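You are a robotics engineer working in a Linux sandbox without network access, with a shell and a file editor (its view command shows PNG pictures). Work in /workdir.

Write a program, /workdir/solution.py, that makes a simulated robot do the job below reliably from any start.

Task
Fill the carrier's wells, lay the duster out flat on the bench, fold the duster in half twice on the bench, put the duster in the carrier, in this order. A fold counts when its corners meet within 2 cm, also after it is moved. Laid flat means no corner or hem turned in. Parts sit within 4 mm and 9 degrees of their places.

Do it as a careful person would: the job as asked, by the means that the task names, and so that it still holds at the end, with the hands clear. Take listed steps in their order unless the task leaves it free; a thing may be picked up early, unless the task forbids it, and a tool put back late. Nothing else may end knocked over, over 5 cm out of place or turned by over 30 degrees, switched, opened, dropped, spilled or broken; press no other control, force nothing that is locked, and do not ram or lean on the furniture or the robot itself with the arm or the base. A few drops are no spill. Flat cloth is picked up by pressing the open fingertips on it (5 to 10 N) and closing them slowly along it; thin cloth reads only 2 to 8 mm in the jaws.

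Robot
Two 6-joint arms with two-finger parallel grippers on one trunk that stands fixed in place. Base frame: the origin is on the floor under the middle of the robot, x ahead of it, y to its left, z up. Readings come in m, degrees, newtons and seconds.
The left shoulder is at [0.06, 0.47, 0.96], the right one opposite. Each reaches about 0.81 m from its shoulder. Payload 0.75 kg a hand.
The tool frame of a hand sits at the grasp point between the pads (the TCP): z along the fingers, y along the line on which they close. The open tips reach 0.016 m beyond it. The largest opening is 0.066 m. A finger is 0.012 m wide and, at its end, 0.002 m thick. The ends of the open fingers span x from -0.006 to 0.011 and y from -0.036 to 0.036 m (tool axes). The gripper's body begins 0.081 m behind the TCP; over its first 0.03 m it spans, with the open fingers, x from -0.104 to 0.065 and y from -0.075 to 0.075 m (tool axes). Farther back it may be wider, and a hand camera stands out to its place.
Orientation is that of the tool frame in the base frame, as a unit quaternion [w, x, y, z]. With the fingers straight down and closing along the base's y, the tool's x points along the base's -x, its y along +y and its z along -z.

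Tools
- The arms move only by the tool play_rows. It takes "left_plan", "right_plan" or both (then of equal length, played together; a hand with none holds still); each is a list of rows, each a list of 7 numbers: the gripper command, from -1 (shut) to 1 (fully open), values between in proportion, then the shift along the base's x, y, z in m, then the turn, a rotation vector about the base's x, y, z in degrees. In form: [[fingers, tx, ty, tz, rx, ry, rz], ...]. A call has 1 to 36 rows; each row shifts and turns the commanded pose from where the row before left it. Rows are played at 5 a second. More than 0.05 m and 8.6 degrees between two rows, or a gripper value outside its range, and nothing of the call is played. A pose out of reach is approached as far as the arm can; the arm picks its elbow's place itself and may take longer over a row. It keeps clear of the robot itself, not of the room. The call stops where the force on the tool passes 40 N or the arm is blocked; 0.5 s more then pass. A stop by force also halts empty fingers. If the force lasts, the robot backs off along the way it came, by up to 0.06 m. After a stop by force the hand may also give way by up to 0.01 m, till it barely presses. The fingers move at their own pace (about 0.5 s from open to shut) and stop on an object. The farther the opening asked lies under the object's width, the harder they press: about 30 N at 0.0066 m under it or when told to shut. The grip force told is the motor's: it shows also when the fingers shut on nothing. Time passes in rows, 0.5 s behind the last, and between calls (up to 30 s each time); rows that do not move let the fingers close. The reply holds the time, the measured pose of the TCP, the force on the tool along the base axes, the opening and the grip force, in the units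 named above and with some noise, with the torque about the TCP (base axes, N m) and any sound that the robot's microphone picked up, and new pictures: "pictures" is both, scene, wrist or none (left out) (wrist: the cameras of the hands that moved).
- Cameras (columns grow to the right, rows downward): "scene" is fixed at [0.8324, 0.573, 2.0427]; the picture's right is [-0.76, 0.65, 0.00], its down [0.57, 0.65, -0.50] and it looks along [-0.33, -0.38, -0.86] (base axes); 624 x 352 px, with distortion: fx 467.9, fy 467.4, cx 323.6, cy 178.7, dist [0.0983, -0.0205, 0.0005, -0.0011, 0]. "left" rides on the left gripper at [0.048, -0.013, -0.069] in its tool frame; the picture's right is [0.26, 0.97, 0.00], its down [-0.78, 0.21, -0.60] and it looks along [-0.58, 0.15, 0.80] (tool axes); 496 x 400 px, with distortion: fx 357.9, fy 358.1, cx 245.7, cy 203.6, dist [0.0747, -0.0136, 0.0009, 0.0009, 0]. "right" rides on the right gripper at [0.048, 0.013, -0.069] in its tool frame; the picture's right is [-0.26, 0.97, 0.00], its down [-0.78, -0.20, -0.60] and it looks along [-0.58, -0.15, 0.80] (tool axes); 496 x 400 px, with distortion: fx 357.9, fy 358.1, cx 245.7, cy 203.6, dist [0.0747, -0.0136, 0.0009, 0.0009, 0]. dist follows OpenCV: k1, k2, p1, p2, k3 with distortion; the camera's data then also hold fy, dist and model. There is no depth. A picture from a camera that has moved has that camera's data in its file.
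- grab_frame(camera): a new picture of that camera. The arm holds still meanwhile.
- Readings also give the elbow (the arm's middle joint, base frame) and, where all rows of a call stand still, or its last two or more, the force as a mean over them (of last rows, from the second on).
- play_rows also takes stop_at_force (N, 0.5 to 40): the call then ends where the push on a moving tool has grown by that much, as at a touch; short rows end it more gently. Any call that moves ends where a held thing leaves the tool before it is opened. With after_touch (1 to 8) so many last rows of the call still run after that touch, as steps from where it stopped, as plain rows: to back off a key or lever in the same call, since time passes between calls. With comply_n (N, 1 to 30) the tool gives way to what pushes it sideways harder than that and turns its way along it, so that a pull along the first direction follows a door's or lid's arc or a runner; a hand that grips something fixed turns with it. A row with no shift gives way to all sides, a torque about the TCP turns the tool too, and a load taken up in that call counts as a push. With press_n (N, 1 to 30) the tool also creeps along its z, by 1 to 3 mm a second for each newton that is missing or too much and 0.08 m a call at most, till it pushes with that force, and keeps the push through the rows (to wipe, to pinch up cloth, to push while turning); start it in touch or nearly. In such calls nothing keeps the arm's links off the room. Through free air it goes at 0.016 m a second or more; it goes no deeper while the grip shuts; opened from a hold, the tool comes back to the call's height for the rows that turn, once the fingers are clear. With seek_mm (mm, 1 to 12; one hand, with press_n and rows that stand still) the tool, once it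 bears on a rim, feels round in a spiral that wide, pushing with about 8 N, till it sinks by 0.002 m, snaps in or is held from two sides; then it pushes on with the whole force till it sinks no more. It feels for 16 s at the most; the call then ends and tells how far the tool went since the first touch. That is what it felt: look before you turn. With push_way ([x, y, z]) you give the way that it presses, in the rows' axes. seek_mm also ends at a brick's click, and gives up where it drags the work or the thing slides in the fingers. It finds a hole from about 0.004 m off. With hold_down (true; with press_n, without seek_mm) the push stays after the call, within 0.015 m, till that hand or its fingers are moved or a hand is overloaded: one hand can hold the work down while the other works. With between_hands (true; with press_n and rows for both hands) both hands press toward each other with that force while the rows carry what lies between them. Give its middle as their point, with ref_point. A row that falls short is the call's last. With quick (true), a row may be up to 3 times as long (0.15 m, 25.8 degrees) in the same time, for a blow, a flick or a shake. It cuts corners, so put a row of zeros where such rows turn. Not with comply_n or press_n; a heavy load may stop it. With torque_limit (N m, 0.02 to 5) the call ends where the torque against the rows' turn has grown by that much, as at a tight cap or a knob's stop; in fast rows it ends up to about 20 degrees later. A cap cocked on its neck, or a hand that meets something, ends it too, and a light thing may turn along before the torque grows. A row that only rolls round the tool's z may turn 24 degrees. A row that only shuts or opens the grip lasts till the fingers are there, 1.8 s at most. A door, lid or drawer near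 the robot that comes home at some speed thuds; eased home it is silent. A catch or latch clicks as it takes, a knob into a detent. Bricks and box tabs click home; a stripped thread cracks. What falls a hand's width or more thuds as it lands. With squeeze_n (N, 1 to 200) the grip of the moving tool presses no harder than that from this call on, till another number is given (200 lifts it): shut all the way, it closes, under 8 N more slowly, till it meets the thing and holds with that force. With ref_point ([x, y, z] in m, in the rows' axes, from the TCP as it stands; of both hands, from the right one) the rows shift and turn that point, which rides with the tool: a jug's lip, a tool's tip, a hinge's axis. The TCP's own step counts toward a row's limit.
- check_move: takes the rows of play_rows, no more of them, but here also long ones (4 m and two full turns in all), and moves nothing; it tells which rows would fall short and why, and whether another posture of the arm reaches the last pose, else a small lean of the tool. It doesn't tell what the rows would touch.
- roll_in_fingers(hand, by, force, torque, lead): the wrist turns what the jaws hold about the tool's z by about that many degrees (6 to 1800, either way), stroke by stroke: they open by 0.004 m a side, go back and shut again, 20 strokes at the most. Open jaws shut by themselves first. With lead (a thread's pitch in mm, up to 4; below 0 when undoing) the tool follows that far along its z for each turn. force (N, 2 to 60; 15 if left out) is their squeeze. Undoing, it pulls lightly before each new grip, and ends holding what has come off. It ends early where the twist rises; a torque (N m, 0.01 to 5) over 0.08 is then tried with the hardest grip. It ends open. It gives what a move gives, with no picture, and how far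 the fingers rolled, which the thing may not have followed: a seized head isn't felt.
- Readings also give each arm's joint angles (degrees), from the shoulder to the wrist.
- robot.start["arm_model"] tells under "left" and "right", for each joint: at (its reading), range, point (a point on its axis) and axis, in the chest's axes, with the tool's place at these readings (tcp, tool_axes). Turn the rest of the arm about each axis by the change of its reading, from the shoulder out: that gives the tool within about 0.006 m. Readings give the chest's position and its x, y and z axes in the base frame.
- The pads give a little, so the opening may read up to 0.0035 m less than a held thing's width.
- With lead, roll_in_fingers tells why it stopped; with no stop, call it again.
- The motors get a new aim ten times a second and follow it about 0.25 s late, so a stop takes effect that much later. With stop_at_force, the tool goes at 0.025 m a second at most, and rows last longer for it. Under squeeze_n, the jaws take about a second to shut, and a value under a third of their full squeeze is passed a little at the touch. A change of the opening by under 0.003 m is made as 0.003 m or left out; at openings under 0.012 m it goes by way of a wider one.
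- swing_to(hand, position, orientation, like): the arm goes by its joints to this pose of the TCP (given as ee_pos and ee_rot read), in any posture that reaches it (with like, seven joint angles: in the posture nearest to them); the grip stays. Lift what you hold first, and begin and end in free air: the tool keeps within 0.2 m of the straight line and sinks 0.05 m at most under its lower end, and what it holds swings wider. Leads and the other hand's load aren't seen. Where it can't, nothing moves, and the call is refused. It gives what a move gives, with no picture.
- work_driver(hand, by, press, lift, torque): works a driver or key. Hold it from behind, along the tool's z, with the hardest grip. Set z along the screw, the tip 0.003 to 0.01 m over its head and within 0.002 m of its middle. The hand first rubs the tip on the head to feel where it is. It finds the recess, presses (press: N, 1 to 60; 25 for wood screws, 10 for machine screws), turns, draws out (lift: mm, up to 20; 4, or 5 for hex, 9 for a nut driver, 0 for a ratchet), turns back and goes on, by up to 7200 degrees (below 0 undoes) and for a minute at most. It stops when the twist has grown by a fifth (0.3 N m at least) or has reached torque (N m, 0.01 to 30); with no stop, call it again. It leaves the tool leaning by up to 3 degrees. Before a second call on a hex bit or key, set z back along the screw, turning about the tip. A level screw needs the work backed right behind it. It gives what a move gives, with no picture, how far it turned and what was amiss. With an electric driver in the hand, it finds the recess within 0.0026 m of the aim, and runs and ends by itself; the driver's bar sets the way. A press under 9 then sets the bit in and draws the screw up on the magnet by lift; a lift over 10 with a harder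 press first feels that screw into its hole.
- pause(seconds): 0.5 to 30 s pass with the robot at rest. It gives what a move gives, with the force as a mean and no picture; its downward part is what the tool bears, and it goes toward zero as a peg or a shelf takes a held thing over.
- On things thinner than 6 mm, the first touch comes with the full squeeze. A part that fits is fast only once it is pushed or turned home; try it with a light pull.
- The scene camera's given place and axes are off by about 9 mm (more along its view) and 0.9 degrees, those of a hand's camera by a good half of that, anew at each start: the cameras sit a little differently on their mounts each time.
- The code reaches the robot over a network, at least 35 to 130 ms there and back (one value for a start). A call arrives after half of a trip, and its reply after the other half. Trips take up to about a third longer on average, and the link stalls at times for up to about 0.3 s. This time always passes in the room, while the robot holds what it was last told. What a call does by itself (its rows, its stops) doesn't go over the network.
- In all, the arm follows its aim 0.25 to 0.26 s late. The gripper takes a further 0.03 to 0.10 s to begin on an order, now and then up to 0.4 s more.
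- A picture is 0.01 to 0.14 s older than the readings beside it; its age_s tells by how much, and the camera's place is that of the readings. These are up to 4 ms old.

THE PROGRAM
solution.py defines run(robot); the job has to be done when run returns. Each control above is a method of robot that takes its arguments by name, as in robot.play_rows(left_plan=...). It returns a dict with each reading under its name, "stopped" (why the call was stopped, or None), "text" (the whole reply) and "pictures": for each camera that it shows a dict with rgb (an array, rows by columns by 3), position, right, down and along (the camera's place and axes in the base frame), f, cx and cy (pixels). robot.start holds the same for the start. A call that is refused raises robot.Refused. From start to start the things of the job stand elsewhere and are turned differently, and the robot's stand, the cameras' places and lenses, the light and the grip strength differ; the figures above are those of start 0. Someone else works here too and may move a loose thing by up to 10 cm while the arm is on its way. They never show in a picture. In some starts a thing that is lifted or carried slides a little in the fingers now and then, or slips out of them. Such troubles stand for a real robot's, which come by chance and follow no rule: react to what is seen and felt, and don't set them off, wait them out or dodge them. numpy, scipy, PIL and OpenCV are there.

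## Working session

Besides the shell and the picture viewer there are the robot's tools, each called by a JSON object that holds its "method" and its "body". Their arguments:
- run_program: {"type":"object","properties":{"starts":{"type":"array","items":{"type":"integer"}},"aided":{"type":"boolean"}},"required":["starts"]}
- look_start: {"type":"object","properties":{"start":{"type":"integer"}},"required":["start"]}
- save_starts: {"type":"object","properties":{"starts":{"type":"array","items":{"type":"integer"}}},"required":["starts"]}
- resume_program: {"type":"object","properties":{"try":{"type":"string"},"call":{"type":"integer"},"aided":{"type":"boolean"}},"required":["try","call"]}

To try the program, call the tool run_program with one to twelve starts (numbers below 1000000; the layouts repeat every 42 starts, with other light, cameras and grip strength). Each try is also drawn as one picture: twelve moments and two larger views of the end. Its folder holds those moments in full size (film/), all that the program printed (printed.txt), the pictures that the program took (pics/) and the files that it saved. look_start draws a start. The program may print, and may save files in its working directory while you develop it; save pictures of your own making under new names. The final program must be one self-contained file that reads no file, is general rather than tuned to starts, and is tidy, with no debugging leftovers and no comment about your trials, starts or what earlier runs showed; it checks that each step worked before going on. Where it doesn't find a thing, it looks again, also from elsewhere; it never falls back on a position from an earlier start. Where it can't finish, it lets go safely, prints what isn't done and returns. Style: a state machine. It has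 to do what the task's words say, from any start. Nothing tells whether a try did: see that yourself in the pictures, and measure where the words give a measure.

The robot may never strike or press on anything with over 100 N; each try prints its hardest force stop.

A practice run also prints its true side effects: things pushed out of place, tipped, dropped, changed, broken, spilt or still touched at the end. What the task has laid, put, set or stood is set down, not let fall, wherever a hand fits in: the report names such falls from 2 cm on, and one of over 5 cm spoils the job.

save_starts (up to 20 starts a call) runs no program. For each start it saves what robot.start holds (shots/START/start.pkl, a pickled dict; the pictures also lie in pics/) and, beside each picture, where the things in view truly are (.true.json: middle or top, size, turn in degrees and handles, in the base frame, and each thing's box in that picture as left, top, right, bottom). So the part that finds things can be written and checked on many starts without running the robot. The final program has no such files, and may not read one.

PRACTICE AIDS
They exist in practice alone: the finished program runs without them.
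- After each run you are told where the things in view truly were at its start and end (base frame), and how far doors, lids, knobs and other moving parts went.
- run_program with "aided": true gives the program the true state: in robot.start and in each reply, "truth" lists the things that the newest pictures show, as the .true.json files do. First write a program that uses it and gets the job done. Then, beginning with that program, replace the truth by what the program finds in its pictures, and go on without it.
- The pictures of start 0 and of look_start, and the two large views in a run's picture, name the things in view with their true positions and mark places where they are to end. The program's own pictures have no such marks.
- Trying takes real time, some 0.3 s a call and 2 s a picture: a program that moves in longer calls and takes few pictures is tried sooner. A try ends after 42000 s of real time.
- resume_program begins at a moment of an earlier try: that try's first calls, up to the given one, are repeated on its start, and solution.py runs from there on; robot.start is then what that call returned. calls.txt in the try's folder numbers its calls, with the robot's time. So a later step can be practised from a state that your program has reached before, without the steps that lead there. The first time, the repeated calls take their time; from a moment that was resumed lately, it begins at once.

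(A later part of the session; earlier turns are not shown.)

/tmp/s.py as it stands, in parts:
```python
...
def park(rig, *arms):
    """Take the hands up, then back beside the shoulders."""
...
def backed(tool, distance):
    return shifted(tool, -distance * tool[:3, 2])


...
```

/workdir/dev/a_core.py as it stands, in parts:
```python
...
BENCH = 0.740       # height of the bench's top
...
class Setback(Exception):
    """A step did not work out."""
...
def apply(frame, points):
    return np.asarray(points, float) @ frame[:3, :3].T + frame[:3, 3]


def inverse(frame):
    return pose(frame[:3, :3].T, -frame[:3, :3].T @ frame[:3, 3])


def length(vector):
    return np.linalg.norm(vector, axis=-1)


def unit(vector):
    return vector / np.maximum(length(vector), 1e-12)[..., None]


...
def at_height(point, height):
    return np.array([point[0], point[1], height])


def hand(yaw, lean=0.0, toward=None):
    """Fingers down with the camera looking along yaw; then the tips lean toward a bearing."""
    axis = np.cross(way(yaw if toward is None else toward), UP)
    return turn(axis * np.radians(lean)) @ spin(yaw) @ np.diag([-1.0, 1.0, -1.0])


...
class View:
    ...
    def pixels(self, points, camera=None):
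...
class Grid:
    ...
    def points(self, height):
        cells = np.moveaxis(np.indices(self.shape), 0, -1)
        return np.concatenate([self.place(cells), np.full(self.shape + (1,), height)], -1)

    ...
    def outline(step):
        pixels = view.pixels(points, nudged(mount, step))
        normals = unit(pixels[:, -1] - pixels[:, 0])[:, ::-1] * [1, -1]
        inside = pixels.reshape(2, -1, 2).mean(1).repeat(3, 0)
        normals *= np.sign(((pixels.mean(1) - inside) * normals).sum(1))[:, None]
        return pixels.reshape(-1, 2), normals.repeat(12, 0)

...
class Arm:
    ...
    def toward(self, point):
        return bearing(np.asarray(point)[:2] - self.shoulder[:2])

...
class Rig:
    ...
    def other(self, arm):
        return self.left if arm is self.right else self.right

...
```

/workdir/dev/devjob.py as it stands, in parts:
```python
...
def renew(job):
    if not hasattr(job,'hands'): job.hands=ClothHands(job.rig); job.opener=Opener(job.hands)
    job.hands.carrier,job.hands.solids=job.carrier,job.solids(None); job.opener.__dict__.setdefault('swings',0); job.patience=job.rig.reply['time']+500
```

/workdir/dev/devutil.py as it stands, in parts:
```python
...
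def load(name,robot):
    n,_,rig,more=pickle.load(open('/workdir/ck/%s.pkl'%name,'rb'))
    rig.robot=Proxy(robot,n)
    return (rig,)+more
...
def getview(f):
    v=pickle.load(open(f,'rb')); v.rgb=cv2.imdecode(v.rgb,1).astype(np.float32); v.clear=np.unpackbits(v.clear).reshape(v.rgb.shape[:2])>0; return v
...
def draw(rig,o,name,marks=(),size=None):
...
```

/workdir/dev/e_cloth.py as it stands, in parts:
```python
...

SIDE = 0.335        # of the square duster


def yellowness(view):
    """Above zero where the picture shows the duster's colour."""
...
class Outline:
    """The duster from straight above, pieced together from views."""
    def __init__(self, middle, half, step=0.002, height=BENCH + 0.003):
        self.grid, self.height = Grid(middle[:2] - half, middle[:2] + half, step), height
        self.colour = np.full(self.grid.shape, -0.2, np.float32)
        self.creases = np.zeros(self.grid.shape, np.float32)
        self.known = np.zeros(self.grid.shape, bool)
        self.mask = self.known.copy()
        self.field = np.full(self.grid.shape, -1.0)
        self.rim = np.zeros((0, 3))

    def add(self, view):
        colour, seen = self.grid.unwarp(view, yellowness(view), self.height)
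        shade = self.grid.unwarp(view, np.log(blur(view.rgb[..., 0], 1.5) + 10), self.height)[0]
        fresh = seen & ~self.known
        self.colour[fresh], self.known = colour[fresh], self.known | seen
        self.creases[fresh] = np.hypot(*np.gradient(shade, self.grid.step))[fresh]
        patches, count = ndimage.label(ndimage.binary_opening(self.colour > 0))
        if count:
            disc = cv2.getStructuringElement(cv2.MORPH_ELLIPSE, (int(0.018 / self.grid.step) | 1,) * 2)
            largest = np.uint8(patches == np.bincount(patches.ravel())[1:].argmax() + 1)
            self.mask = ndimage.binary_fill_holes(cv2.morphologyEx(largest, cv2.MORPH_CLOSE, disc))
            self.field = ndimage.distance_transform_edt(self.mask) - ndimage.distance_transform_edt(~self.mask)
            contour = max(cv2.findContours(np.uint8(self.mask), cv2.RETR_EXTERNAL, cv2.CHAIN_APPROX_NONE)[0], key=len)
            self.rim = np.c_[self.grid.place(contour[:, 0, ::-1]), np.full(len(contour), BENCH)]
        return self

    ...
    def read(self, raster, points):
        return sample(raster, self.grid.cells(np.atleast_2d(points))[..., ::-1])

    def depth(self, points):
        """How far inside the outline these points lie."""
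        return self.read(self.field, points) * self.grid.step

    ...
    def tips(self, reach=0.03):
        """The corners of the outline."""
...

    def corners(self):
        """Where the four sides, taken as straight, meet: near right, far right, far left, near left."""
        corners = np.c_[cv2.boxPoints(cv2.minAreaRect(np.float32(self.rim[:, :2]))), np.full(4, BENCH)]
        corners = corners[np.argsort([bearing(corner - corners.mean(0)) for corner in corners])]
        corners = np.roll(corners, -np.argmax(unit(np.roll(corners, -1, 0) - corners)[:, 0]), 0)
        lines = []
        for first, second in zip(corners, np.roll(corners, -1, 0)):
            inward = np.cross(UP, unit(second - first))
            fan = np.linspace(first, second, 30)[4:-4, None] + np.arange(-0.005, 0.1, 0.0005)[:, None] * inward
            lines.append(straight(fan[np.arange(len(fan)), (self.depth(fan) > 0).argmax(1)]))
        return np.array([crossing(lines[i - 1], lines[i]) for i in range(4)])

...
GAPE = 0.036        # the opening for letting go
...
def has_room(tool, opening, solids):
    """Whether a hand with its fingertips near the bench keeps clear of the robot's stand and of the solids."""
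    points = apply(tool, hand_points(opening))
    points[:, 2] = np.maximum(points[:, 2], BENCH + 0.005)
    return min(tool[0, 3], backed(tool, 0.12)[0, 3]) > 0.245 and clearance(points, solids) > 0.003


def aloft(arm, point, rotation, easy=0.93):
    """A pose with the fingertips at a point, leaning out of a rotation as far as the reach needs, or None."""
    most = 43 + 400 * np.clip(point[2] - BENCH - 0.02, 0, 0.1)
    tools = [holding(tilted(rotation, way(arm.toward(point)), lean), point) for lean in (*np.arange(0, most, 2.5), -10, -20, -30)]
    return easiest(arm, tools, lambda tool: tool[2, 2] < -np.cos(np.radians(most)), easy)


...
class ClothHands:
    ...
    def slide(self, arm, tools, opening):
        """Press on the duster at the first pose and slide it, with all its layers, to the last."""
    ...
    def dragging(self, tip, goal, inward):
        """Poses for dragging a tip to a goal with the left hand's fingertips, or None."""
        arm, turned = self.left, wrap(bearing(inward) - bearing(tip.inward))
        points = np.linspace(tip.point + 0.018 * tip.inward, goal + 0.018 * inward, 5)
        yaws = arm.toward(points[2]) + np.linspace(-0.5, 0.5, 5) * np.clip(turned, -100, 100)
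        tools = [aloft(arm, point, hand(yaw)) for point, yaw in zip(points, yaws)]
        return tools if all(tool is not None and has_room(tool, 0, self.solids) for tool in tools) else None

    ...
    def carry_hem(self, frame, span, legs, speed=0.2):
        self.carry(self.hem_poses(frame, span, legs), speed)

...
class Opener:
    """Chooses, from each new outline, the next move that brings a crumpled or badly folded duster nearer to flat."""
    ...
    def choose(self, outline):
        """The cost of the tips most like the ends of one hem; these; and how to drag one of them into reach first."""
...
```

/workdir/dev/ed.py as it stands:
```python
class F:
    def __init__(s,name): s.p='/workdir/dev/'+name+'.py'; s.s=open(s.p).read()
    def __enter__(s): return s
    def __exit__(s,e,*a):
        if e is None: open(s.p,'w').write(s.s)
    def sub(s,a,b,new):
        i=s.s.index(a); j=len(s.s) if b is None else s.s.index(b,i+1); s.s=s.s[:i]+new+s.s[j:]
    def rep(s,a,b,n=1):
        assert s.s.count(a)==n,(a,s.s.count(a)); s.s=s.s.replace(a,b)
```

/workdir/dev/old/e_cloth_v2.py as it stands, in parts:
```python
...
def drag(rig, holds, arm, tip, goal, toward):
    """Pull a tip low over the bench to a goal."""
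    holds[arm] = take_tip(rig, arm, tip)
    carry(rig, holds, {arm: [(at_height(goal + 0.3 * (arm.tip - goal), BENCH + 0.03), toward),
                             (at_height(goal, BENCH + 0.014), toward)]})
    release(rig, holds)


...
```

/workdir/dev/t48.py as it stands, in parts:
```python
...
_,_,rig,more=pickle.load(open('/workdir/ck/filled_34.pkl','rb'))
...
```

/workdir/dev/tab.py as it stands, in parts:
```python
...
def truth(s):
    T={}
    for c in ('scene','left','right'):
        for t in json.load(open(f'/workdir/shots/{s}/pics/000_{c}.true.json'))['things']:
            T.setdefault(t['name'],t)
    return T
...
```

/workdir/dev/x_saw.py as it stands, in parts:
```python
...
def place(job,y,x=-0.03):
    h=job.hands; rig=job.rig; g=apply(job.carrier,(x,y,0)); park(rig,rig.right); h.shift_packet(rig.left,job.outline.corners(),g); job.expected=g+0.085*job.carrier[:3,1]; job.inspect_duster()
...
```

```bash
cd /workdir/dev; cat > /tmp/e.py <<'E'
from ed import F
with F('e_cloth') as f:
    f.rep('''HELD = 0.0008 ''','''NEAREST = 0.252     # the least x at which a hand on the bench keeps clear of the robot's stand
HELD = 0.0008 ''',1)
    f.rep('backed(tool, 0.12)[0, 3]) > 0.245','backed(tool, 0.12)[0, 3]) > NEAREST',1)
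    f.sub('    def fetch(self, outline):','        closing = unit(at_height(tool[:3, 1], 0))\n        if not any(','''    def overhang(self, points):
        """How far points of the duster lie too near the bench's edge, or the robot, to be pinched."""
        return np.maximum(-0.146 - apply(inverse(self.carrier), points)[..., 0], NEAREST - 0.005 - points[..., 0])

    def standing_on(self, outline, near):
        """A hand, and a pose for it with both fingertips on the duster, as close to a point as may be."""
        spots = outline.grid.points(BENCH)[::5, ::5][outline.mask[::5, ::5]]
        spots = spots[self.overhang(spots) < -0.018]
        depths = outline.depth(spots) if len(spots) else np.zeros(0)
        spots = spots[depths > min(0.022, 0.8 * depths.max(initial=0))]
        for arm, spot in itertools.product(self.rig.arms, spots[np.argsort(length(spots - near))]):
            tool = aloft(arm, spot, hand(arm.toward(spot)))
            if tool is not None and has_room(tool, OPENING, self.solids):
                park(self.rig, self.rig.other(arm))
                return arm, tool
        raise Setback("the duster is out of reach")

    def draw_in(self, outline):
        """Slide the part of the duster that lies nearest the robot farther onto the bench."""
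        arm, tool = self.standing_on(outline, outline.rim[self.overhang(outline.rim).argmax()])
        ends = [aloft(arm, apply(tool, TIP) + 0.055 * way(toward), tool[:3, :3]) for toward in (0, 30, 60)]
        self.slide(arm, [tool, next((end for end in ends if end is not None and has_room(end, GAPE, self.solids)), None)], GAPE)

    def fetch(self, outline):
        """Pinch the duster's top layer and lift it, so that it falls open, and trail it out. Returns where it was let go."""
        arm, tool = self.standing_on(outline, outline.middle - way(np.random.uniform(-60, 60)))
''')
    f.rep('''        print('   LAY span %.3f release at %.3f %.3f' % (span, reach, height))  # DEV
''','''        print('   LAY span %.3f release at %.3f %.3f' % (span, reach, height))  # DEV
        if reach < 0.285:       # too short to lay it flat: its near corners are to be taken next
            self.carry_hem(frame, span, [(0.235, 0.17)], speed=0.08)
''',1)
    f.rep('''if apply(inverse(hands.carrier), tip.point)[0] > -0.142]''','''if hands.overhang(tip.point) < 0]''',1)
    f.rep('''                tools = hands.dragging(tip, goal, unit(outline.middle - goal)) if cost + detour < best[0] else None
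                if tools is not None:
                    best = cost + detour, first, second, tools
''','''                total = cost + detour + 50 * max(outline.depth(np.linspace(tip.point, goal, 9)).max() - 0.025, 0)
                tools = hands.dragging(tip, goal, unit(outline.middle - goal)) if total < best[0] else None
                if tools is not None:
                    best = total, first, second, tools
''',1)
    f.rep('''        if cost > 11:
''','''        if cost > 4 and self.fruitless < 5 and hands.overhang(outline.rim).max() > 0:
            self.fruitless += 1
            return hands.draw_in(outline)
        if cost > 11:
''',1)
    f.rep('[(first.point, 0.7), (second.point, 0.7)]','[(first.point, 1.2), (second.point, 1.2)]',1)
E
PYTHONPATH=. python3 /tmp/e.py; sed -n '/def fetch/,/def trail_out/p' e_cloth.py; cat replay.py; cat t48.py | head -30; ls ../runs/*/g*c.png | tr '\n' ' '
```

```text
    def fetch(self, outline):
        """Pinch the duster's top layer and lift it, so that it falls open, and trail it out. Returns where it was let go."""
        arm, tool = self.standing_on(outline, outline.middle - way(np.random.uniform(-60, 60)))
        closing = unit(at_height(tool[:3, 1], 0))
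        if not any(self.pinch(arm, tool, closing, Pinch(opening, 0, 0)) for opening in (0.035, 0.05, OPENING)):
            raise Setback("the fingers got no hold of the duster")
        self.holds[arm] = Hold(arm.tool)
        self.carry({arm: [clear_of_bench(arm, 0.3)]})
        return self.trail_out(arm)

    def trail_out(self, arm):
import sys,glob,json,re
from devjob import *
from PIL import Image
def views_of(run,rig,first=0):
    out=[]
    for f in sorted(glob.glob('/workdir/runs/%s/pics/*_[lr]*.png'%run),key=lambda f:int(os.path.basename(f).split('_')[0])):
        n,side=os.path.basename(f)[:-4].split('_'); n=int(n)
        if n<first: continue
        d=json.load(open(f[:-4]+'.json')); d['rgb']=np.array(Image.open(f).convert('RGB')); arm=getattr(rig,side); v=View(d)
        told=v.told@inverse(arm.mount); j=arm.TYPICAL+np.radians([arm.toward(told[:3,3])*arm.axes[0][2],0,0,0,0,wrap(arm.toward(told[:3,3])-bearing(told[:3,1])+90)*arm.axes[0][2]])
        v.joints=arm.solve(told,j); v.tool=arm.tool_at(v.joints); v.pose=arm.camera_at(v); v.rgb=v.rgb*arm.balance; v.n=n; v.side=side; v.tip=apply(v.tool,TIP); hide_fingers(v,0.066); out.append(v)
    return out
if __name__=='__main__':
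    _,_,rig,more=pickle.load(open('/workdir/ck/filled_34.pkl','rb')); run=sys.argv[1]; os.chdir('/workdir/runs/'+run)
    class R: n=0
    rig.robot=R; rig.reply={}; o=None; last=-9; V=views_of(run,rig,190); T=dict((int(l.split()[0]),float(l.split()[1])) for l in open('calls.txt'))
    high=lambda v:v.eye[2]>BENCH+0.33
    for v,w in zip(V,V[1:]+[None]):
        if high(v):
            o=(o or Outline(np.array([0.45,0.1,0]),0.55)).add(v)
            if w is None or not high(w) or w.n>v.n+2:
                R.n=v.n; print(v.n,'t=%.0f'%T[v.n],'area %.0f%%'%(o.area/0.11*100),end=''); k=o.folds(); draw(rig,o,str(k)); o=None
from replay import *
lay=pickle.load(open('/workdir/ck/layouts.pkl','rb'))
_,_,rig,more=pickle.load(open('/workdir/ck/filled_34.pkl','rb'))
h=ClothHands(rig); L,R=rig.arms; R.allows=lambda j:True
def J(c,x,y,tl,d,dy=0,side=0):
    Y=way(bearing(c[:3,1])+dy); T=holding(tilted(hand(bearing(Y)-90,side),Y,tl),apply(c,(x,y,0))+d*Y,TIP-(0,0.033,0)); j=R.posture(T)
    return '%.2f/%s/%d'%(R.stretch(T),'--' if j is None else '%d,%d'%tuple(np.degrees(j)[3:5]),clearance(apply(T,hand_points(0.066))*[1,1,0]+np.maximum(apply(T,hand_points(0.066))[:,2:]+0.003,BENCH+0.02)*UP,carrier_solids(c))*1e3)
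for tl in (45,40,36): print('run',tl,[J(lay[21],-0.04,0.295,tl,d) for d in (-0.012,0.03)])
for k in (21,8,0,32,12,15,13,3,34):
    print(k,lay[k][:2,3],int(bearing(lay[k][:3,0])),*['  '+' '.join(J(lay[k],x,0.285,38,d,dy) for d in (-0.02,0.027)) for x,dy in ((0,0),(-0.035,0),(-0.035,10))])
../runs/049_start1/gc.png ../runs/051_start1/gc.png ../runs/052_start1/gc.png ../runs/053_start1/gc.png ../runs/054_start1/gc.png ../runs/055_start1/gc.png ../runs/056_start1/gc.png ../runs/062_start32/g0c.png ../runs/062_start32/g1c.png ../runs/062_start32/g2c.png ../runs/062_start32/g3c.png ../runs/062_start32/g4c.png ../runs/062_start32/g5c.png ../runs/139_start21/g0427c.png ../runs/139_start21/g0444c.png ../runs/139_start21/g0471c.png ../runs/139_start21/g0484c.png ../runs/141_start21/g0396c.png ../runs/141_start21/g0409c.png ../runs/141_start21/g0431c.png ../runs/144_start21/g0420c.png ../runs/144_start21/g0429c.png ../runs/144_start21/g0438c.png ../runs/144_start21/g0447c.png ../runs/145_start21/g0419c.png ../runs/145_start21/g0424c.png ../runs/145_start21/g0447c.png ../runs/145_start21/g0452c.png ../runs/145_start21/g0476c.png ../runs/145_start21/g0481c.png ../runs/146_start21/g0420c.png ../runs/146_start21/g0426c.png ../runs/148_start21/g0431c.png ../runs/148_start21/g0444c.png ../runs/149_start21/g0428c.png ../runs/149_start21/g0430c.png ../runs/149_start21/g0433c.png ../runs/149_start21/g0438c.png ../runs/149_start21/g0456c.png ../runs/149_start21/g0458c.png ../runs/149_start21/g0461c.png ../runs/149_start21/g0467c.png ../runs/149_start21/g0482c.png ../runs/149_start21/g0484c.png ../runs/149_start21/g0487c.png ../runs/149_start21/g0492c.png ../runs/150_start21/g0424c.png ../runs/150_start21/g0426c.png ../runs/150_start21/g0431c.png ../runs/150_start21/g0458c.png ../runs/150_start21/g0460c.png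 ../runs/150_start21/g0465c.png ../runs/150_start21/g0492c.png ../runs/150_start21/g0495c.png ../runs/150_start21/g0500c.png ../runs/151_start21/g0422c.png ../runs/151_start21/g0426c.png ../runs/151_start21/g0432c.png ../runs/151_start21/g0440c.png ../runs/151_start21/g0446c.png ../runs/151_start21/g0454c.png ../runs/151_start21/g0460c.png ../runs/151_start21/g0463c.png ../runs/151_start21/g0469c.png ../runs/151_start21/g0472c.png ../runs/151_start21/g0478c.png ../runs/151_start21/g0482c.png ../runs/151_start21/g0486c.png ../runs/153_start34/g0336c.png ../runs/154_start21/g0422c.png ../runs/154_start21/g0435c.png ../runs/154_start21/g0448c.png ../runs/155_start21/g0459c.png ../runs/155_start21/g0463c.png ../runs/155_start21/g0466c.png ../runs/155_start21/g0470c.png ../runs/156_start21/g0463c.png ../runs/156_start21/g0465c.png ../runs/156_start21/g0468c.png ../runs/156_start21/g0470c.png ../runs/156_start21/g0480c.png ../runs/157_start21/g0474c.png ../runs/157_start21/g0478c.png ../runs/157_start21/g0482c.png ../runs/157_start21/g0486c.png ../runs/157_start21/g0490c.png ../runs/157_start21/g0494c.png ../runs/157_start21/g0498c.png ../runs/158_start21/g0477c.png ../runs/159_start21/g0466c.png ../runs/159_start21/g0470c.png ../runs/159_start21/g0474c.png ../runs/159_start21/g0478c.png ../runs/159_start21/g0482c.png ../runs/159_start21/g0486c.png ../runs/159_start21/g0490c.png ../runs/159_start21/g0494c.png ../runs/160_start21/g0459c.png ../runs/160_start21/g0475c.png ../runs/160_start21/g0477c.png ../runs/160_start21/g0482c.png ../runs/160_start21/g0489c.png ../runs/161_start21/g0475c.png ../runs/161_start21/g0477c.png ../runs/161_start21/g0482c.png ../runs/161_start21/g0489c.png ../runs/162_start21/g0469c.png ../runs/162_start21/g0472c.png ../runs/162_start21/g0474c.png ../runs/162_start21/g0478c.png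 ../runs/162_start21/g0485c.png 
```

```bash
cd /workdir/dev; cat > /tmp/e.py <<'E'
from ed import F
with F('g_job') as f:
    f.rep('''        draw(self.rig, self.outline, str(folds))  # DEV
''','''        if folds == 0 and self.hands.overhang(self.outline.rim).max() > 0:
            folds = None
        draw(self.rig, self.outline, str(folds))  # DEV
''',1)
E
PYTHONPATH=. python3 /tmp/e.py
cat > t50.py <<'E'
from replay import *
import gzip
ims=[]
for f in sys.argv[1:]:
    run,n=f.split('/'); rig,d=pickle.load(gzip.open('/workdir/runs/%s/ck/%s.pkl.gz'%(run,n))); job=Job.__new__(Job); job.rig=rig; job.__dict__.update(d); renew(job); o=job.outline
    op=Opener(job.hands); t=time.time(); cost,a,b,drag=op.choose(o)
    print(f,'area %.2f'%(o.area/SIDE**2),'cost %.1f'%cost,a and (int(a.angle),int(b.angle),a.point[:2].round(2),b.point[:2].round(2)),drag and (drag[0][:2,3].round(2),drag[-1][:2,3].round(2)),'over %.3f'%job.hands.overhang(o.rim).max(),'%.1fs'%(time.time()-t))
E
ls ../runs/164_start0/ck ../runs/141_start21/ck ../runs/139_start3/ck ../runs/139_start21/ck ../runs/152_start34/ck ../runs/136_start13/ck| tr '\n' ' ' | sed 's/.pkl.gz//g'; echo; python3 t50.py 164_start0/{303,311,351,363,373} 139_start21/247 139_start3/187 136_start13/193 152_start34/209
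```

```text
../runs/136_start13/ck: 193 208 245  ../runs/139_start21/ck: 247 263 314 366 402 428 445 472 485 522 538 584  ../runs/139_start3/ck: 187 203 219 235 282 318 341 382 398 421 444 462 498  ../runs/141_start21/ck: 257 297 334 373 397 410 432 458 466 506 516  ../runs/152_start34/ck: 209 219 259 303 325 337 370 405 440 481  ../runs/164_start0/ck: 303 311 351 363 373 383 393 422 432 442 452 488 
164_start0/303 area 0.23 cost 5.9 (111, 99, array([0.61, 0.25]), array([0.5 , 0.37])) (array([0.6 , 0.25]), array([0.42, 0.08])) over -0.152 0.1s
164_start0/311 area 0.31 cost 5.7 (100, 96, array([0.41, 0.07]), array([0.6 , 0.26])) None over -0.128 0.0s
164_start0/351 area 0.91 cost 9.3 (113, 82, array([0.54, 0.04]), array([0.57, 0.34])) (array([0.53, 0.06]), array([0.41, 0.08])) over 0.015 0.1s
164_start0/363 area 0.61 cost 8.6 (112, 92, array([0.5, 0. ]), array([0.32, 0.35])) (array([0.49, 0.01]), array([0.4 , 0.08])) over 0.030 0.4s
164_start0/373 area 0.53 cost 8.9 (123, 95, array([0.4 , 0.02]), array([0.31, 0.36])) None over 0.026 0.1s
139_start21/247 area 0.23 cost 6.2 (114, 99, array([0.64, 0.23]), array([0.54, 0.36])) (array([0.62, 0.23]), array([0.41, 0.08])) over -0.172 0.1s
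139_start3/187 area 0.23 cost 5.2 (103, 98, array([0.62, 0.07]), array([0.53, 0.21])) (array([0.59, 0.08]), array([ 0.39, -0.06])) over -0.153 0.1s
136_start13/193 area 0.23 cost 5.1 (100, 101, array([0.63, 0.08]), array([0.52, 0.2 ])) (array([0.61, 0.08]), array([ 0.43, -0.07])) over -0.163 0.1s
152_start34/209 area 0.23 cost 4.7 (101, 96, array([0.65, 0.07]), array([0.55, 0.2 ])) (array([0.63, 0.08]), array([ 0.44, -0.08])) over -0.164 0.1s
```

```bash
cd /workdir/dev; cat > t51.py <<'E'
from replay import *
# all close views that show a stack of true corners
out=[]
for f in sorted(glob.glob('/workdir/runs/1[2-6]*/views/*.pkl')):
    v=pickle.load(open(f,'rb')); d=v.truth.get('duster')
    if not d or not (0.23<d['lies_open']<0.3 or 0.47<d['lies_open']<0.54) or v.width<0.05: continue
    c=np.array(d['own_corners']); D=length(c[:,None]-c)
    if np.sort(D,1)[:,1].max()>0.06 or (d['lies_open']<0.3 and D.max()>0.07): continue
    px=v.pixels(c); dist=length(c-v.eye)
    for i in range(4):
        grp=np.flatnonzero(D[i]<0.07)
        if i==grp[0] and 30<px[i,0]<466 and 30<px[i,1]<330 and dist[i]<0.33: out.append((f,grp,D[np.ix_(grp,grp)].max(),dist[i]))
pickle.dump(out,open('/workdir/ck/stacks.pkl','wb'))
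print(len(out)); print(' '.join('%s/%s:%d:%.0f'%(f.split('/')[3][:3],f.split('/')[-1][:5],len(g),m*1e3) for f,g,m,d in out))
E
python3 t51.py
```

```text
60
122/471_l:2:10 122/497_r:4:59 122/505_l:4:49 123/508_l:4:19 123/530_l:4:20 124/497_l:4:19 124/521_l:4:25 137/475_l:2:17 137/477_l:2:17 137/484_l:2:16 137/495_l:2:10 139/404_l:2:18 139/428_l:4:56 139/472_l:4:52 139/485_l:4:52 139/496_l:4:50 141/375_l:2:7 141/377_l:2:11 141/397_l:4:8 141/410_l:4:9 141/413_r:4:9 141/432_r:4:30 143/413_r:4:9 144/413_r:4:9 145/413_r:4:9 145/441_r:4:37 145/469_r:4:47 146/413_r:4:9 146/443_r:4:27 148/423_r:4:9 149/423_r:4:9 149/429_r:4:9 149/447_r:4:20 149/457_r:4:20 149/477_r:4:21 150/413_r:4:9 150/448_r:4:26 150/482_r:4:28 151/413_r:4:9 152/305_l:2:6 152/307_l:2:15 152/327_l:2:5 152/329_l:2:13 152/483_l:2:3 152/485_l:2:12 153/317_l:2:6 153/319_l:2:14 153/337_l:4:20 154/423_l:4:8 154/436_l:4:8 154/449_l:4:9 154/452_r:4:9 155/452_r:4:9 155/471_r:4:38 156/452_r:4:9 157/452_r:4:9 158/452_r:4:9 158/478_r:4:20 160/460_l:4:8 163/318_r:4:13
```

```bash
cd /workdir/dev; cat > t52.py <<'E'
from replay import *
S=pickle.load(open('/workdir/ck/stacks.pkl','rb'))
want=sys.argv[1].split(); ims=[]
for f,g,m,d in S:
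    key='%s/%s'%(f.split('/')[3][:3],f.split('/')[-1][:3])
    if key not in want: continue
    v=getview(f); c=np.array(v.truth['duster']['own_corners']); px=v.pixels(c); k=d/0.2*1.7; mid=px[g].mean(0)+[0,-20]
    M=np.array([[k,0,120-k*mid[0]],[0,k,120-k*mid[1]]]); im=cv2.warpAffine(v.rgb,M,(240,240),flags=cv2.INTER_CUBIC)
    y=cv2.warpAffine(yellowness(v),M,(240,240))>0; r=im[...,0]; med=np.median(r[y])
    e=np.where(y[...,None],np.clip(128+(r/med-1)*500,0,255)[...,None]*np.ones(3),im*0.6+[0,0,60])
    e=np.ascontiguousarray(np.uint8(np.clip(e,0,255))[...,::-1])
    for i in g: p=tuple((M@np.r_[px[i],1]).astype(int).tolist()); cv2.circle(e,p,2,(0,0,255),1); cv2.putText(e,str(i),(p[0]+2,p[1]+12),0,0.4,(0,0,255),1)
    cv2.putText(e,'%s %.0f'%(key,m*1e3),(2,12),0,0.45,(0,255,0),1); ims.append(e)
n=6; ims+=[ims[0]*0]*(-len(ims)%n); cv2.imwrite('v.png',np.vstack([np.hstack(ims[i:i+n]) for i in range(0,len(ims),n)]))
E
python3 t52.py "137/475 137/477 139/404 141/375 141/377 152/305 152/307 152/483 152/485 123/508 123/530 124/521 139/428 141/397 141/413 141/432 145/441 146/443 149/447 150/448 153/337 158/478 160/460 163/318"
```

```text
(no output)
```

View /workdir/dev/v.png

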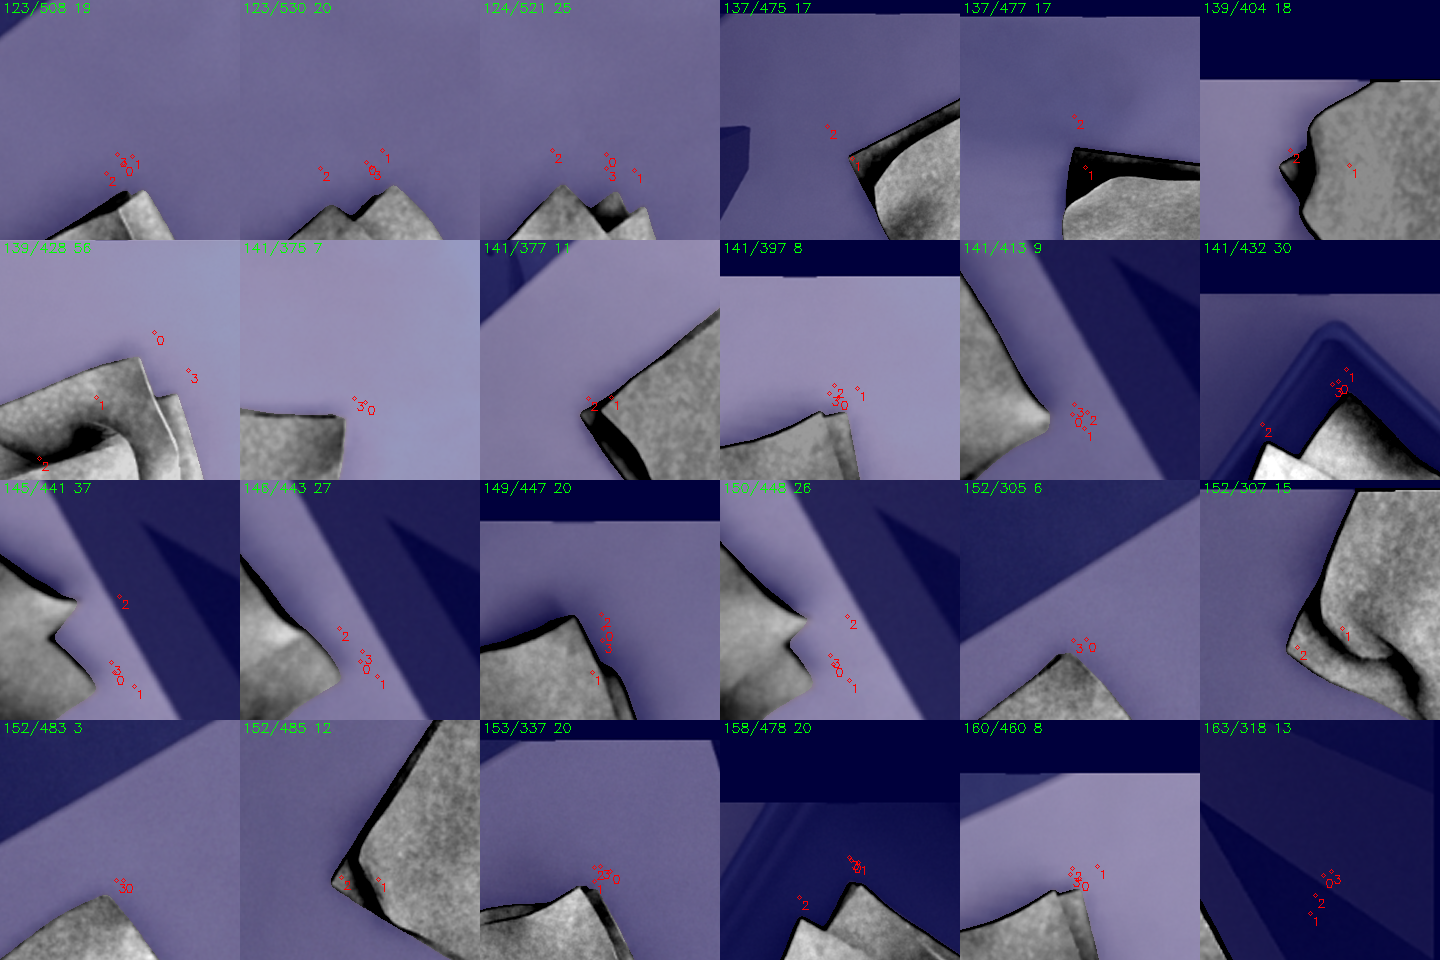

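```bash
cd /workdir/dev; cat > /tmp/e.py <<'E'
from ed import F
with F('e_cloth') as f:
    f.rep('''        self.creases = np.zeros(self.grid.shape, np.float32)
''','''        self.shade, self.creases = np.zeros((2, *self.grid.shape), np.float32)
''',1)
    f.rep('''        self.colour[fresh], self.known = colour[fresh], self.known | seen
''','''        self.colour[fresh], self.shade[fresh], self.known = colour[fresh], shade[fresh], self.known | seen
''',1)
    f.rep('''    def corners(self):
''','''    def stagger(self, corner, along, inward):
        """How far inside the outline the innermost hem runs, beside a corner. A hem shows as a sharp step in the shade."""
        fan = corner + np.arange(0.02, 0.05, 0.001)[:, None, None] * along + np.arange(-0.015, 0.055, 0.001)[:, None] * inward
        depths, shade = self.depth(fan), self.read(self.shade, fan)
        entries = (depths > 0).argmax(1)
        shade = np.take_along_axis(shade, np.maximum(np.arange(fan.shape[1]), (depths > 0.003).argmax(1)[:, None]), 1)
        slopes = [ndimage.gaussian_filter(shade, (3, width), (0, 1)) for width in (0.7, 3)]
        steps = (abs(slopes[0]) - abs(slopes[1]) > STEP) | (depths < 0.002) & (np.arange(fan.shape[1]) <= entries[:, None])
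        self.dbg = shade, abs(slopes[0]) - abs(slopes[1]), steps  # DEV
        return 0.001 * np.median(fan.shape[1] - 1 - steps[:, ::-1].argmax(1) - entries)

    def corners(self):
''',1)
    f.rep('''SIDE = 0.335        # of the square duster
''','''SIDE = 0.335        # of the square duster
STEP = 0.008        # the least change of shade in a millimetre that marks a hem
''',1)
E
PYTHONPATH=. python3 /tmp/e.py
cat > t53.py <<'E'
from replay import *
import e_cloth
if len(sys.argv)>1: e_cloth.STEP=float(sys.argv[1])
S=pickle.load(open('/workdir/ck/stacks.pkl','rb')); seen=set(); ims=[]; txt=[]
for f,g,m,d in S:
    key='%s/%s'%(f.split('/')[3][:3],f.split('/')[-1][:3]); v=getview(f); c=np.array(v.truth['duster']['own_corners'])
    sig=(key[4:],round(m*1e3))
    if sig in seen: continue
    seen.add(sig); p=at_height(c[g].mean(0),BENCH); o=Outline(p,0.11,0.001).add(v)
    if o.area<0.003: continue
    rim=o.rim[o.read(np.float32(ndimage.binary_erosion(o.known,iterations=4)),o.rim)>0.99]; t=rim[12:]-rim[:-12]; t=t[length(t)<0.02]
    a=np.degrees(np.angle(np.exp(4j*np.arctan2(t[:,1],t[:,0])).sum())/4)
    k=max(range(4),key=lambda k:way(a+90*k+45)@(o.middle-p)); e1,e2=way(a+90*k),way(a+90*k+90); near=rim[length(rim-p)<0.08]
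    q=p+e1*((near-p)@e1).min()+e2*((near-p)@e2).min()
    if o.read(np.float32(o.known),q+np.array([0.05*e1+0.05*e2,0.05*e1-0.01*e2,0.05*e2-0.01*e1])).min()<1: continue
    r=[];pics=[]
    for al,inw in ((e1,e2),(e2,e1)):
        s=o.stagger(q,al,inw); dep=c[g]@inw; z=c[g][:,2]; order_=[list(g).index(i) for i in ((3,0,1,2) if len(g)==4 else g[np.argsort(z)])]
        r.append('%2.0f(%2.0f/%2.0f)'%(s*1e3,(dep[order_[-1]]-dep.min())*1e3,np.ptp(dep)*1e3)); sh,st,on=o.dbg
        pics.append(np.vstack([np.dstack([np.clip(128+(sh-np.median(sh))*600,0,255)]*3),np.dstack([np.clip(st*12000,0,255)]*2+[np.maximum(on*255,np.clip(st*12000,0,255))])]))
    txt.append('%s %s %s m%.0f'%(key,*r,m*1e3)); im=cv2.resize(np.uint8(np.pad(np.hstack(pics),((8,2),(0,4),(0,0)))),None,fx=1.4,fy=1.4); cv2.putText(im,key+' '+r[0][:2]+' '+r[1][:2],(0,10),0,0.4,(0,255,0),1); ims.append(im)
for i in range(0,len(txt),3): print(' | '.join(txt[i:i+3]))
n=7; ims+=[ims[0]*0]*(-len(ims)%n); cv2.imwrite('v.png',np.vstack([np.hstack(ims[i:i+n]) for i in range(0,len(ims),n)]))
E
python3 t53.py
```

```text
122/497 52(18/49)  0(31/34) m59 | 122/505 20( 8/30) 36(43/43) m49 | 123/530  0( 0/10) 18(18/18) m20
124/521  0( 0/20) 14(14/14) m25 | 137/477  5( 5/ 5) 11( 9/ 9) m17 | 137/484  4( 4/ 4) 10( 9/ 9) m16
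137/495  0( 0/ 1) 11( 3/ 3) m10 | 139/428 26(20/20) 52(53/53) m56 | 139/472 20(15/15) 51(51/51) m52
139/485 20(15/15) 52(51/51) m52 | 139/496 19(10/16) 47(47/47) m50 | 141/375  0( 2/ 2)  0( 0/ 2) m7
141/377  7( 6/ 6)  0( 4/ 4) m11 | 141/397  0( 0/ 4)  6( 7/ 8) m8 | 141/410  0( 0/ 4)  6( 8/ 9) m9
141/413  0( 0/ 4)  0( 8/ 9) m9 | 141/432  4( 0/13) 22(27/27) m30 | 145/469  3( 0/18)  0(44/44) m47
146/443 51( 0/ 2)  0(27/27) m27 | 148/423  4( 0/ 4)  8( 8/ 8) m9 | 149/447  4( 0/17)  7( 0/ 9) m20
149/477  6( 0/16) 12( 0/11) m21 | 150/448  4( 0/13)  0(23/23) m26 | 150/482  4( 0/14)  0(24/24) m28
152/305  0( 2/ 2)  0( 0/ 3) m6 | 152/327  0( 2/ 2)  0( 0/ 2) m5 | 152/329 14( 0/12) 15( 0/ 4) m13
152/483  0( 1/ 1)  0( 0/ 2) m3 | 152/485  3( 0/ 6)  4( 0/10) m12 | 153/317  0( 2/ 2)  0( 0/ 2) m6
153/337  6( 0/ 6)  5( 5/ 6) m20 | 154/423  0( 0/ 4)  6( 7/ 8) m8 | 154/436  0( 0/ 4)  6( 7/ 8) m8
154/449  0( 0/ 5)  6( 8/ 9) m9 | 154/452  0( 0/ 5)  0( 8/ 9) m9 | 158/478  0( 0/10) 16(18/18) m20
160/460  0( 0/ 4)  6( 7/ 8) m8 | 163/318  0( 7/11)  7( 5/ 5) m13
```

View /workdir/dev/v.png

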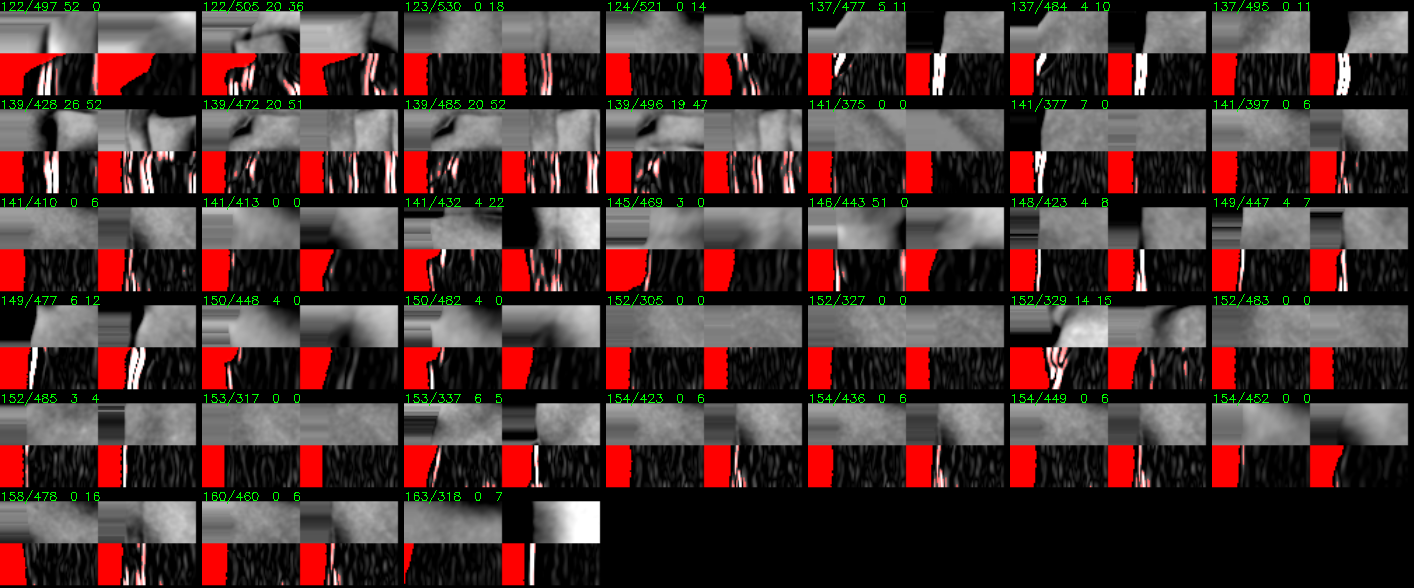

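```bash
cd /workdir/dev; sed -n '80,110p' devutil.py; cat > t54.py <<'E'
from replay import *
import gzip
def load_outl(f):
    low,step,col,cre,kn,c,d=pickle.load(gzip.open(f)); h=(col.shape[0])*step/2
    o=Outline(np.r_[low+0.55,0],0.55); assert o.grid.shape==col.shape or 1
    o.grid.shape=col.shape; o.colour=np.float32(col); o.creases=np.float32(cre); o.known=np.unpackbits(kn)[:col.size].reshape(col.shape)>0
    patches,count=ndimage.label(ndimage.binary_opening(o.colour>0)); disc=cv2.getStructuringElement(cv2.MORPH_ELLIPSE,(9,9))
    o.mask=ndimage.binary_fill_holes(cv2.morphologyEx(np.uint8(patches==np.bincount(patches.ravel())[1:].argmax()+1),cv2.MORPH_CLOSE,disc))
    o.field=ndimage.distance_transform_edt(o.mask)-ndimage.distance_transform_edt(~o.mask)
    ct=max(cv2.findContours(np.uint8(o.mask),cv2.RETR_EXTERNAL,cv2.CHAIN_APPROX_NONE)[0],key=len); o.rim=np.c_[o.grid.place(ct[:,0,::-1]),np.full(len(ct),BENCH)]
    return o,c,d
if __name__=='__main__':
  seen=set(); import io,contextlib
  for f in sorted(glob.glob('/workdir/runs/%s*/outl/*'%(sys.argv[1]))):
    c,d=pickle.load(gzip.open(f))[5:]
    if c is None: continue
    D=length(c[:,None]-c)
    if not (0.23<d['lies_open']<0.3 and D.max()<0.05 or 0.47<d['lies_open']<0.55 and np.sort(D,1)[:,1].max()<0.04): continue
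    sig=tuple((D*1e3).round().ravel())
    if sig in seen: continue
    seen.add(sig); o,c,d=load_outl(f); q=o.corners(); sides=length(q-np.roll(q,-1,0))
    with contextlib.redirect_stdout(io.StringIO()): k=(o.folds(),o.folds(0.004))
    s=''
    for j in range(4):
        g=np.flatnonzero(length((c-q[j])[:,:2])<0.07)
        if len(g)<2: continue
        for n in (j-1,(j+1)%4): e=unit(q[n]-q[j]); s+=' %3.0f:%-2.0f'%(length(q[n]-q[j])*1e3,np.ptp(c[g]@e)*1e3)
        s+=' m%-2.0f|'%(D[np.ix_(g,g)].max()*1e3)
    print(f.split('/')[3][:3],f.split('/')[-1][1:4],s,*k,(sides*1e3).round().astype(int))
E
python3 t54.py '1[2-6]'
```

```text
    _add=Outline.add
    def add(self,view):
        f,seen=self.grid.unwarp(view,view.rgb,self.height)
        if not hasattr(self,'rgb'): self.rgb=np.zeros(self.grid.shape+(3,),np.uint8)
        m=seen&~self.known; self.rgb[m]=np.clip(f[m],0,255)
        return _add(self,view)
    Outline.add=add

def stack(rig,say):
    d=truth_of(rig.robot.grab_frame(camera='scene')).get('duster')
    if d:
        c=np.array(d['own_corners']); low=np.argsort(c[:,2])
        print('STACK',say,'max %.0f'%(length(c[:,None]-c).max()*1e3),'xy %.0f'%(length((c[:,None]-c)[...,:2]).max()*1e3),((c[3]-UP*BENCH)*1e3).round().astype(int),'rel',*((c[:3]-c[3])*1e3).round().astype(int))
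builtins.stack=stack

def snap(rig,arm,name): cv2.imwrite('g%04d%s.png'%(rig.robot.n,name),np.uint8(np.clip(rig.look(arm).rgb[...,::-1],0,255)))
builtins.snap=snap
121 494  170:14 168:11 m19| 2 2 [174 166 170 168]
121 521  181:18 187:39 m43| None None [172 169 181 187]
122 469  333:1  166:4  m10| 168:3  333:1  m5 | 1 1 [166 334 168 333]
122 519  173:19 202:35 m46| None None [168 141 173 202]
123 527  167:10 169:18 m20| 2 2 [169 167 167 169]
123 549  178:17 165:20 m27| None None [166 169 178 165]
124 518  168:20 162:14 m25| None 2 [169 170 168 162]
124 540  176:17 172:24 m25| None 2 [170 155 176 172]
125 525  170:5  171:17 m21| 2 2 [169 161 170 171]
125 545  174:8  171:18 m23| 2 2 [168 164 174 171]
126 514  171:11 169:12 m16| 2 2 [169 163 171 169]
126 534  171:13 171:17 m22| 2 2 [170 164 171 171]
127 472  332:5  167:9  m17| 167:3  332:2  m6 | 1 1 [167 336 167 332]
127 496  168:17 162:27 m34| None None [167 174 168 162]
128 472  328:2  168:9  m14| 164:1  328:2  m5 | 1 1 [168 336 164 328]
128 496  168:18 165:13 m19| 2 2 [169 168 168 165]
128 517  168:17 166:16 m21| 2 2 [171 166 168 166]
138 281  333:3  167:5  m6 | 166:2  333:3  m9 | 1 1 [167 334 166 333]
138 305  171:12 167:5  m15| 2 2 [171 165 171 167]
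138 327  171:9  170:9  m10| 2 2 [175 159 171 170]
138 347  175:12 172:18 m18| 2 2 [171 171 175 172]
139 402  334:12 174:12 m18| 168:15 334:8  m19| 1 1 [174 340 168 334]
139 318  328:6  169:3  m6 | 166:1  328:2  m4 | 1 1 [169 340 166 328]
140 328  170:11 167:5  m14| 2 2 [170 166 170 167]
140 362  172:10 169:4  m10| 2 2 [169 166 172 169]
141 373  338:6  169:4  m11| 165:2  338:2  m7 | 1 1 [169 337 165 338]
141 394  167:4  173:8  m8 | 2 2 [173 169 167 173]
141 407  166:4  175:9  m9 | 2 2 [174 171 166 175]
141 429  183:12 181:26 m30| None None [167 171 183 181]
148 419  171:4  178:8  m9 | None 2 [178 173 172 171]
152 303  344:13 172:9  m15| 165:2  344:3  m6 | 1 1 [172 334 165 344]
152 325  330:13 171:2  m13| 165:2  330:2  m5 | 1 1 [171 342 165 330]
152 481  338:6  166:10 m12| 166:1  338:2  m3 | 1 1 [166 336 166 338]
153 315  340:12 168:8  m14| 164:2  340:2  m6 | 1 1 [168 335 164 340]
153 334  180:7  169:6  m20| None None [169 171 180 169]
154 420  167:4  175:8  m8 | 2 2 [174 170 167 175]
154 446  167:5  176:9  m9 | 2 2 [173 170 167 176]
157 507  178:10 179:23 m26| None None [171 168 178 179]
158 475  178:10 168:17 m20| None 2 [174 168 178 168]
163 315  172:11 168:5  m13| 2 2 [170 167 172 168]
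163 331  176:8  172:7  m9 | 2 2 [171 172 176 172]
```

```bash
cd /workdir/dev; cat > /tmp/e.py <<'E'
from ed import F
with F('e_cloth') as f:
    f.sub('    def stagger(self','    def corners(self):','''    def top_hem(self, corner, along, inward):
        """How far inward of a corner the innermost hem runs. It shows as a sharp step in the shade."""
        offsets = np.arange(-0.015, 0.05, 0.001)
        fan = corner + np.arange(0.02, 0.045, 0.001)[:, None, None] * along + offsets[:, None] * inward
        entries = (self.depth(fan) > 0).argmax(1)[:, None]
        shade = np.take_along_axis(self.read(self.shade, fan), np.clip(np.arange(len(offsets)), entries + 3, len(offsets) - 1), 1)
        sharp, smooth = (abs(ndimage.gaussian_filter(shade, (3, width), (0, 1))) for width in (0.7, 3))
        return np.median(np.where(sharp - smooth > STEP, offsets - 0.001, offsets[entries]).max(1))

    def spread(self, corner, first, second):
        """How far apart the corners of the layers are seen to lie, where sides of these directions meet."""
        points = np.array([corner + self.top_hem(corner, first, second) * second + self.top_hem(corner, second, first) * first]
                          + [tip.point for tip in self.tips(0.006) if length(tip.point - corner) < 0.04 and tip.angle < 120])
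        return length(points[:, None] - points).max()

''')
E
PYTHONPATH=. python3 /tmp/e.py
python3 - <<'E'
s=open('t53.py').read(); s=s[:s.index('    r=[];pics=[]')]+'''    steep=unit(v.eye-p)[2]
    if steep>0.8: txt.append('%s %2.0f (%2.0f %2.0f)'%(key,o.spread(q,e1,e2)*1e3,length((c[g][:,None]-c[g])[...,:2]).max()*1e3,m*1e3))
for i in range(0,len(txt),6): print(' | '.join(txt[i:i+6]))
'''
open('t53.py','w').write(s)
E
python3 t53.py
```

```text
122/505 38 (49 49) | 123/530 18 (20 20) | 124/521  2 (24 25) | 139/428 44 (53 56) | 139/472 43 (51 52) | 139/485 43 (51 52)
139/496 41 (47 50) | 141/375  3 ( 3  7) | 141/377  5 ( 7 11) | 141/397  6 ( 8  8) | 141/410  6 ( 9  9) | 141/432 30 (30 30)
148/423  7 ( 9  9) | 149/447  1 (19 20) | 149/477  6 (19 21) | 152/305  4 ( 4  6) | 152/327  0 ( 3  5) | 152/329 30 (13 13)
152/483  0 ( 2  3) | 152/485  3 (12 12) | 153/317  0 ( 3  6) | 153/337  0 ( 8 20) | 154/423  5 ( 8  8) | 154/436  5 ( 8  8)
154/449  5 ( 9  9) | 158/478 21 (20 20) | 160/460  5 ( 8  8)
```

```bash
cd /workdir/dev; cat > /tmp/e.py <<'E'
from ed import F
with F('e_cloth') as f:
    f.sub('        points = np.array([corner + self.top_hem','        return length(points[:, None] - points)','''        top = corner + self.top_hem(corner, first, second) * second + self.top_hem(corner, second, first) * first
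        rim = np.vstack([top, self.rim[length(self.rim - corner) < 0.05]])
        points = rim[[0, (rim @ (first + 0.4 * second)).argmin(), (rim @ (second + 0.4 * first)).argmin()]]
''')
E
PYTHONPATH=. python3 /tmp/e.py; python3 t53.py
```

```text
122/505 45 (49 49) | 123/530 19 (20 20) | 124/521 17 (24 25) | 139/428 46 (53 56) | 139/472 47 (51 52) | 139/485 47 (51 52)
139/496 46 (47 50) | 141/375  3 ( 3  7) | 141/377  6 ( 7 11) | 141/397  6 ( 8  8) | 141/410  6 ( 9  9) | 141/432 31 (30 30)
148/423  7 ( 9  9) | 149/447  3 (19 20) | 149/477  6 (19 21) | 152/305  0 ( 4  6) | 152/327  0 ( 3  5) | 152/329 30 (13 13)
152/483  0 ( 2  3) | 152/485  3 (12 12) | 153/317  0 ( 3  6) | 153/337  4 ( 8 20) | 154/423  5 ( 8  8) | 154/436  5 ( 8  8)
154/449  5 ( 9  9) | 158/478 22 (20 20) | 160/460  5 ( 8  8)
```

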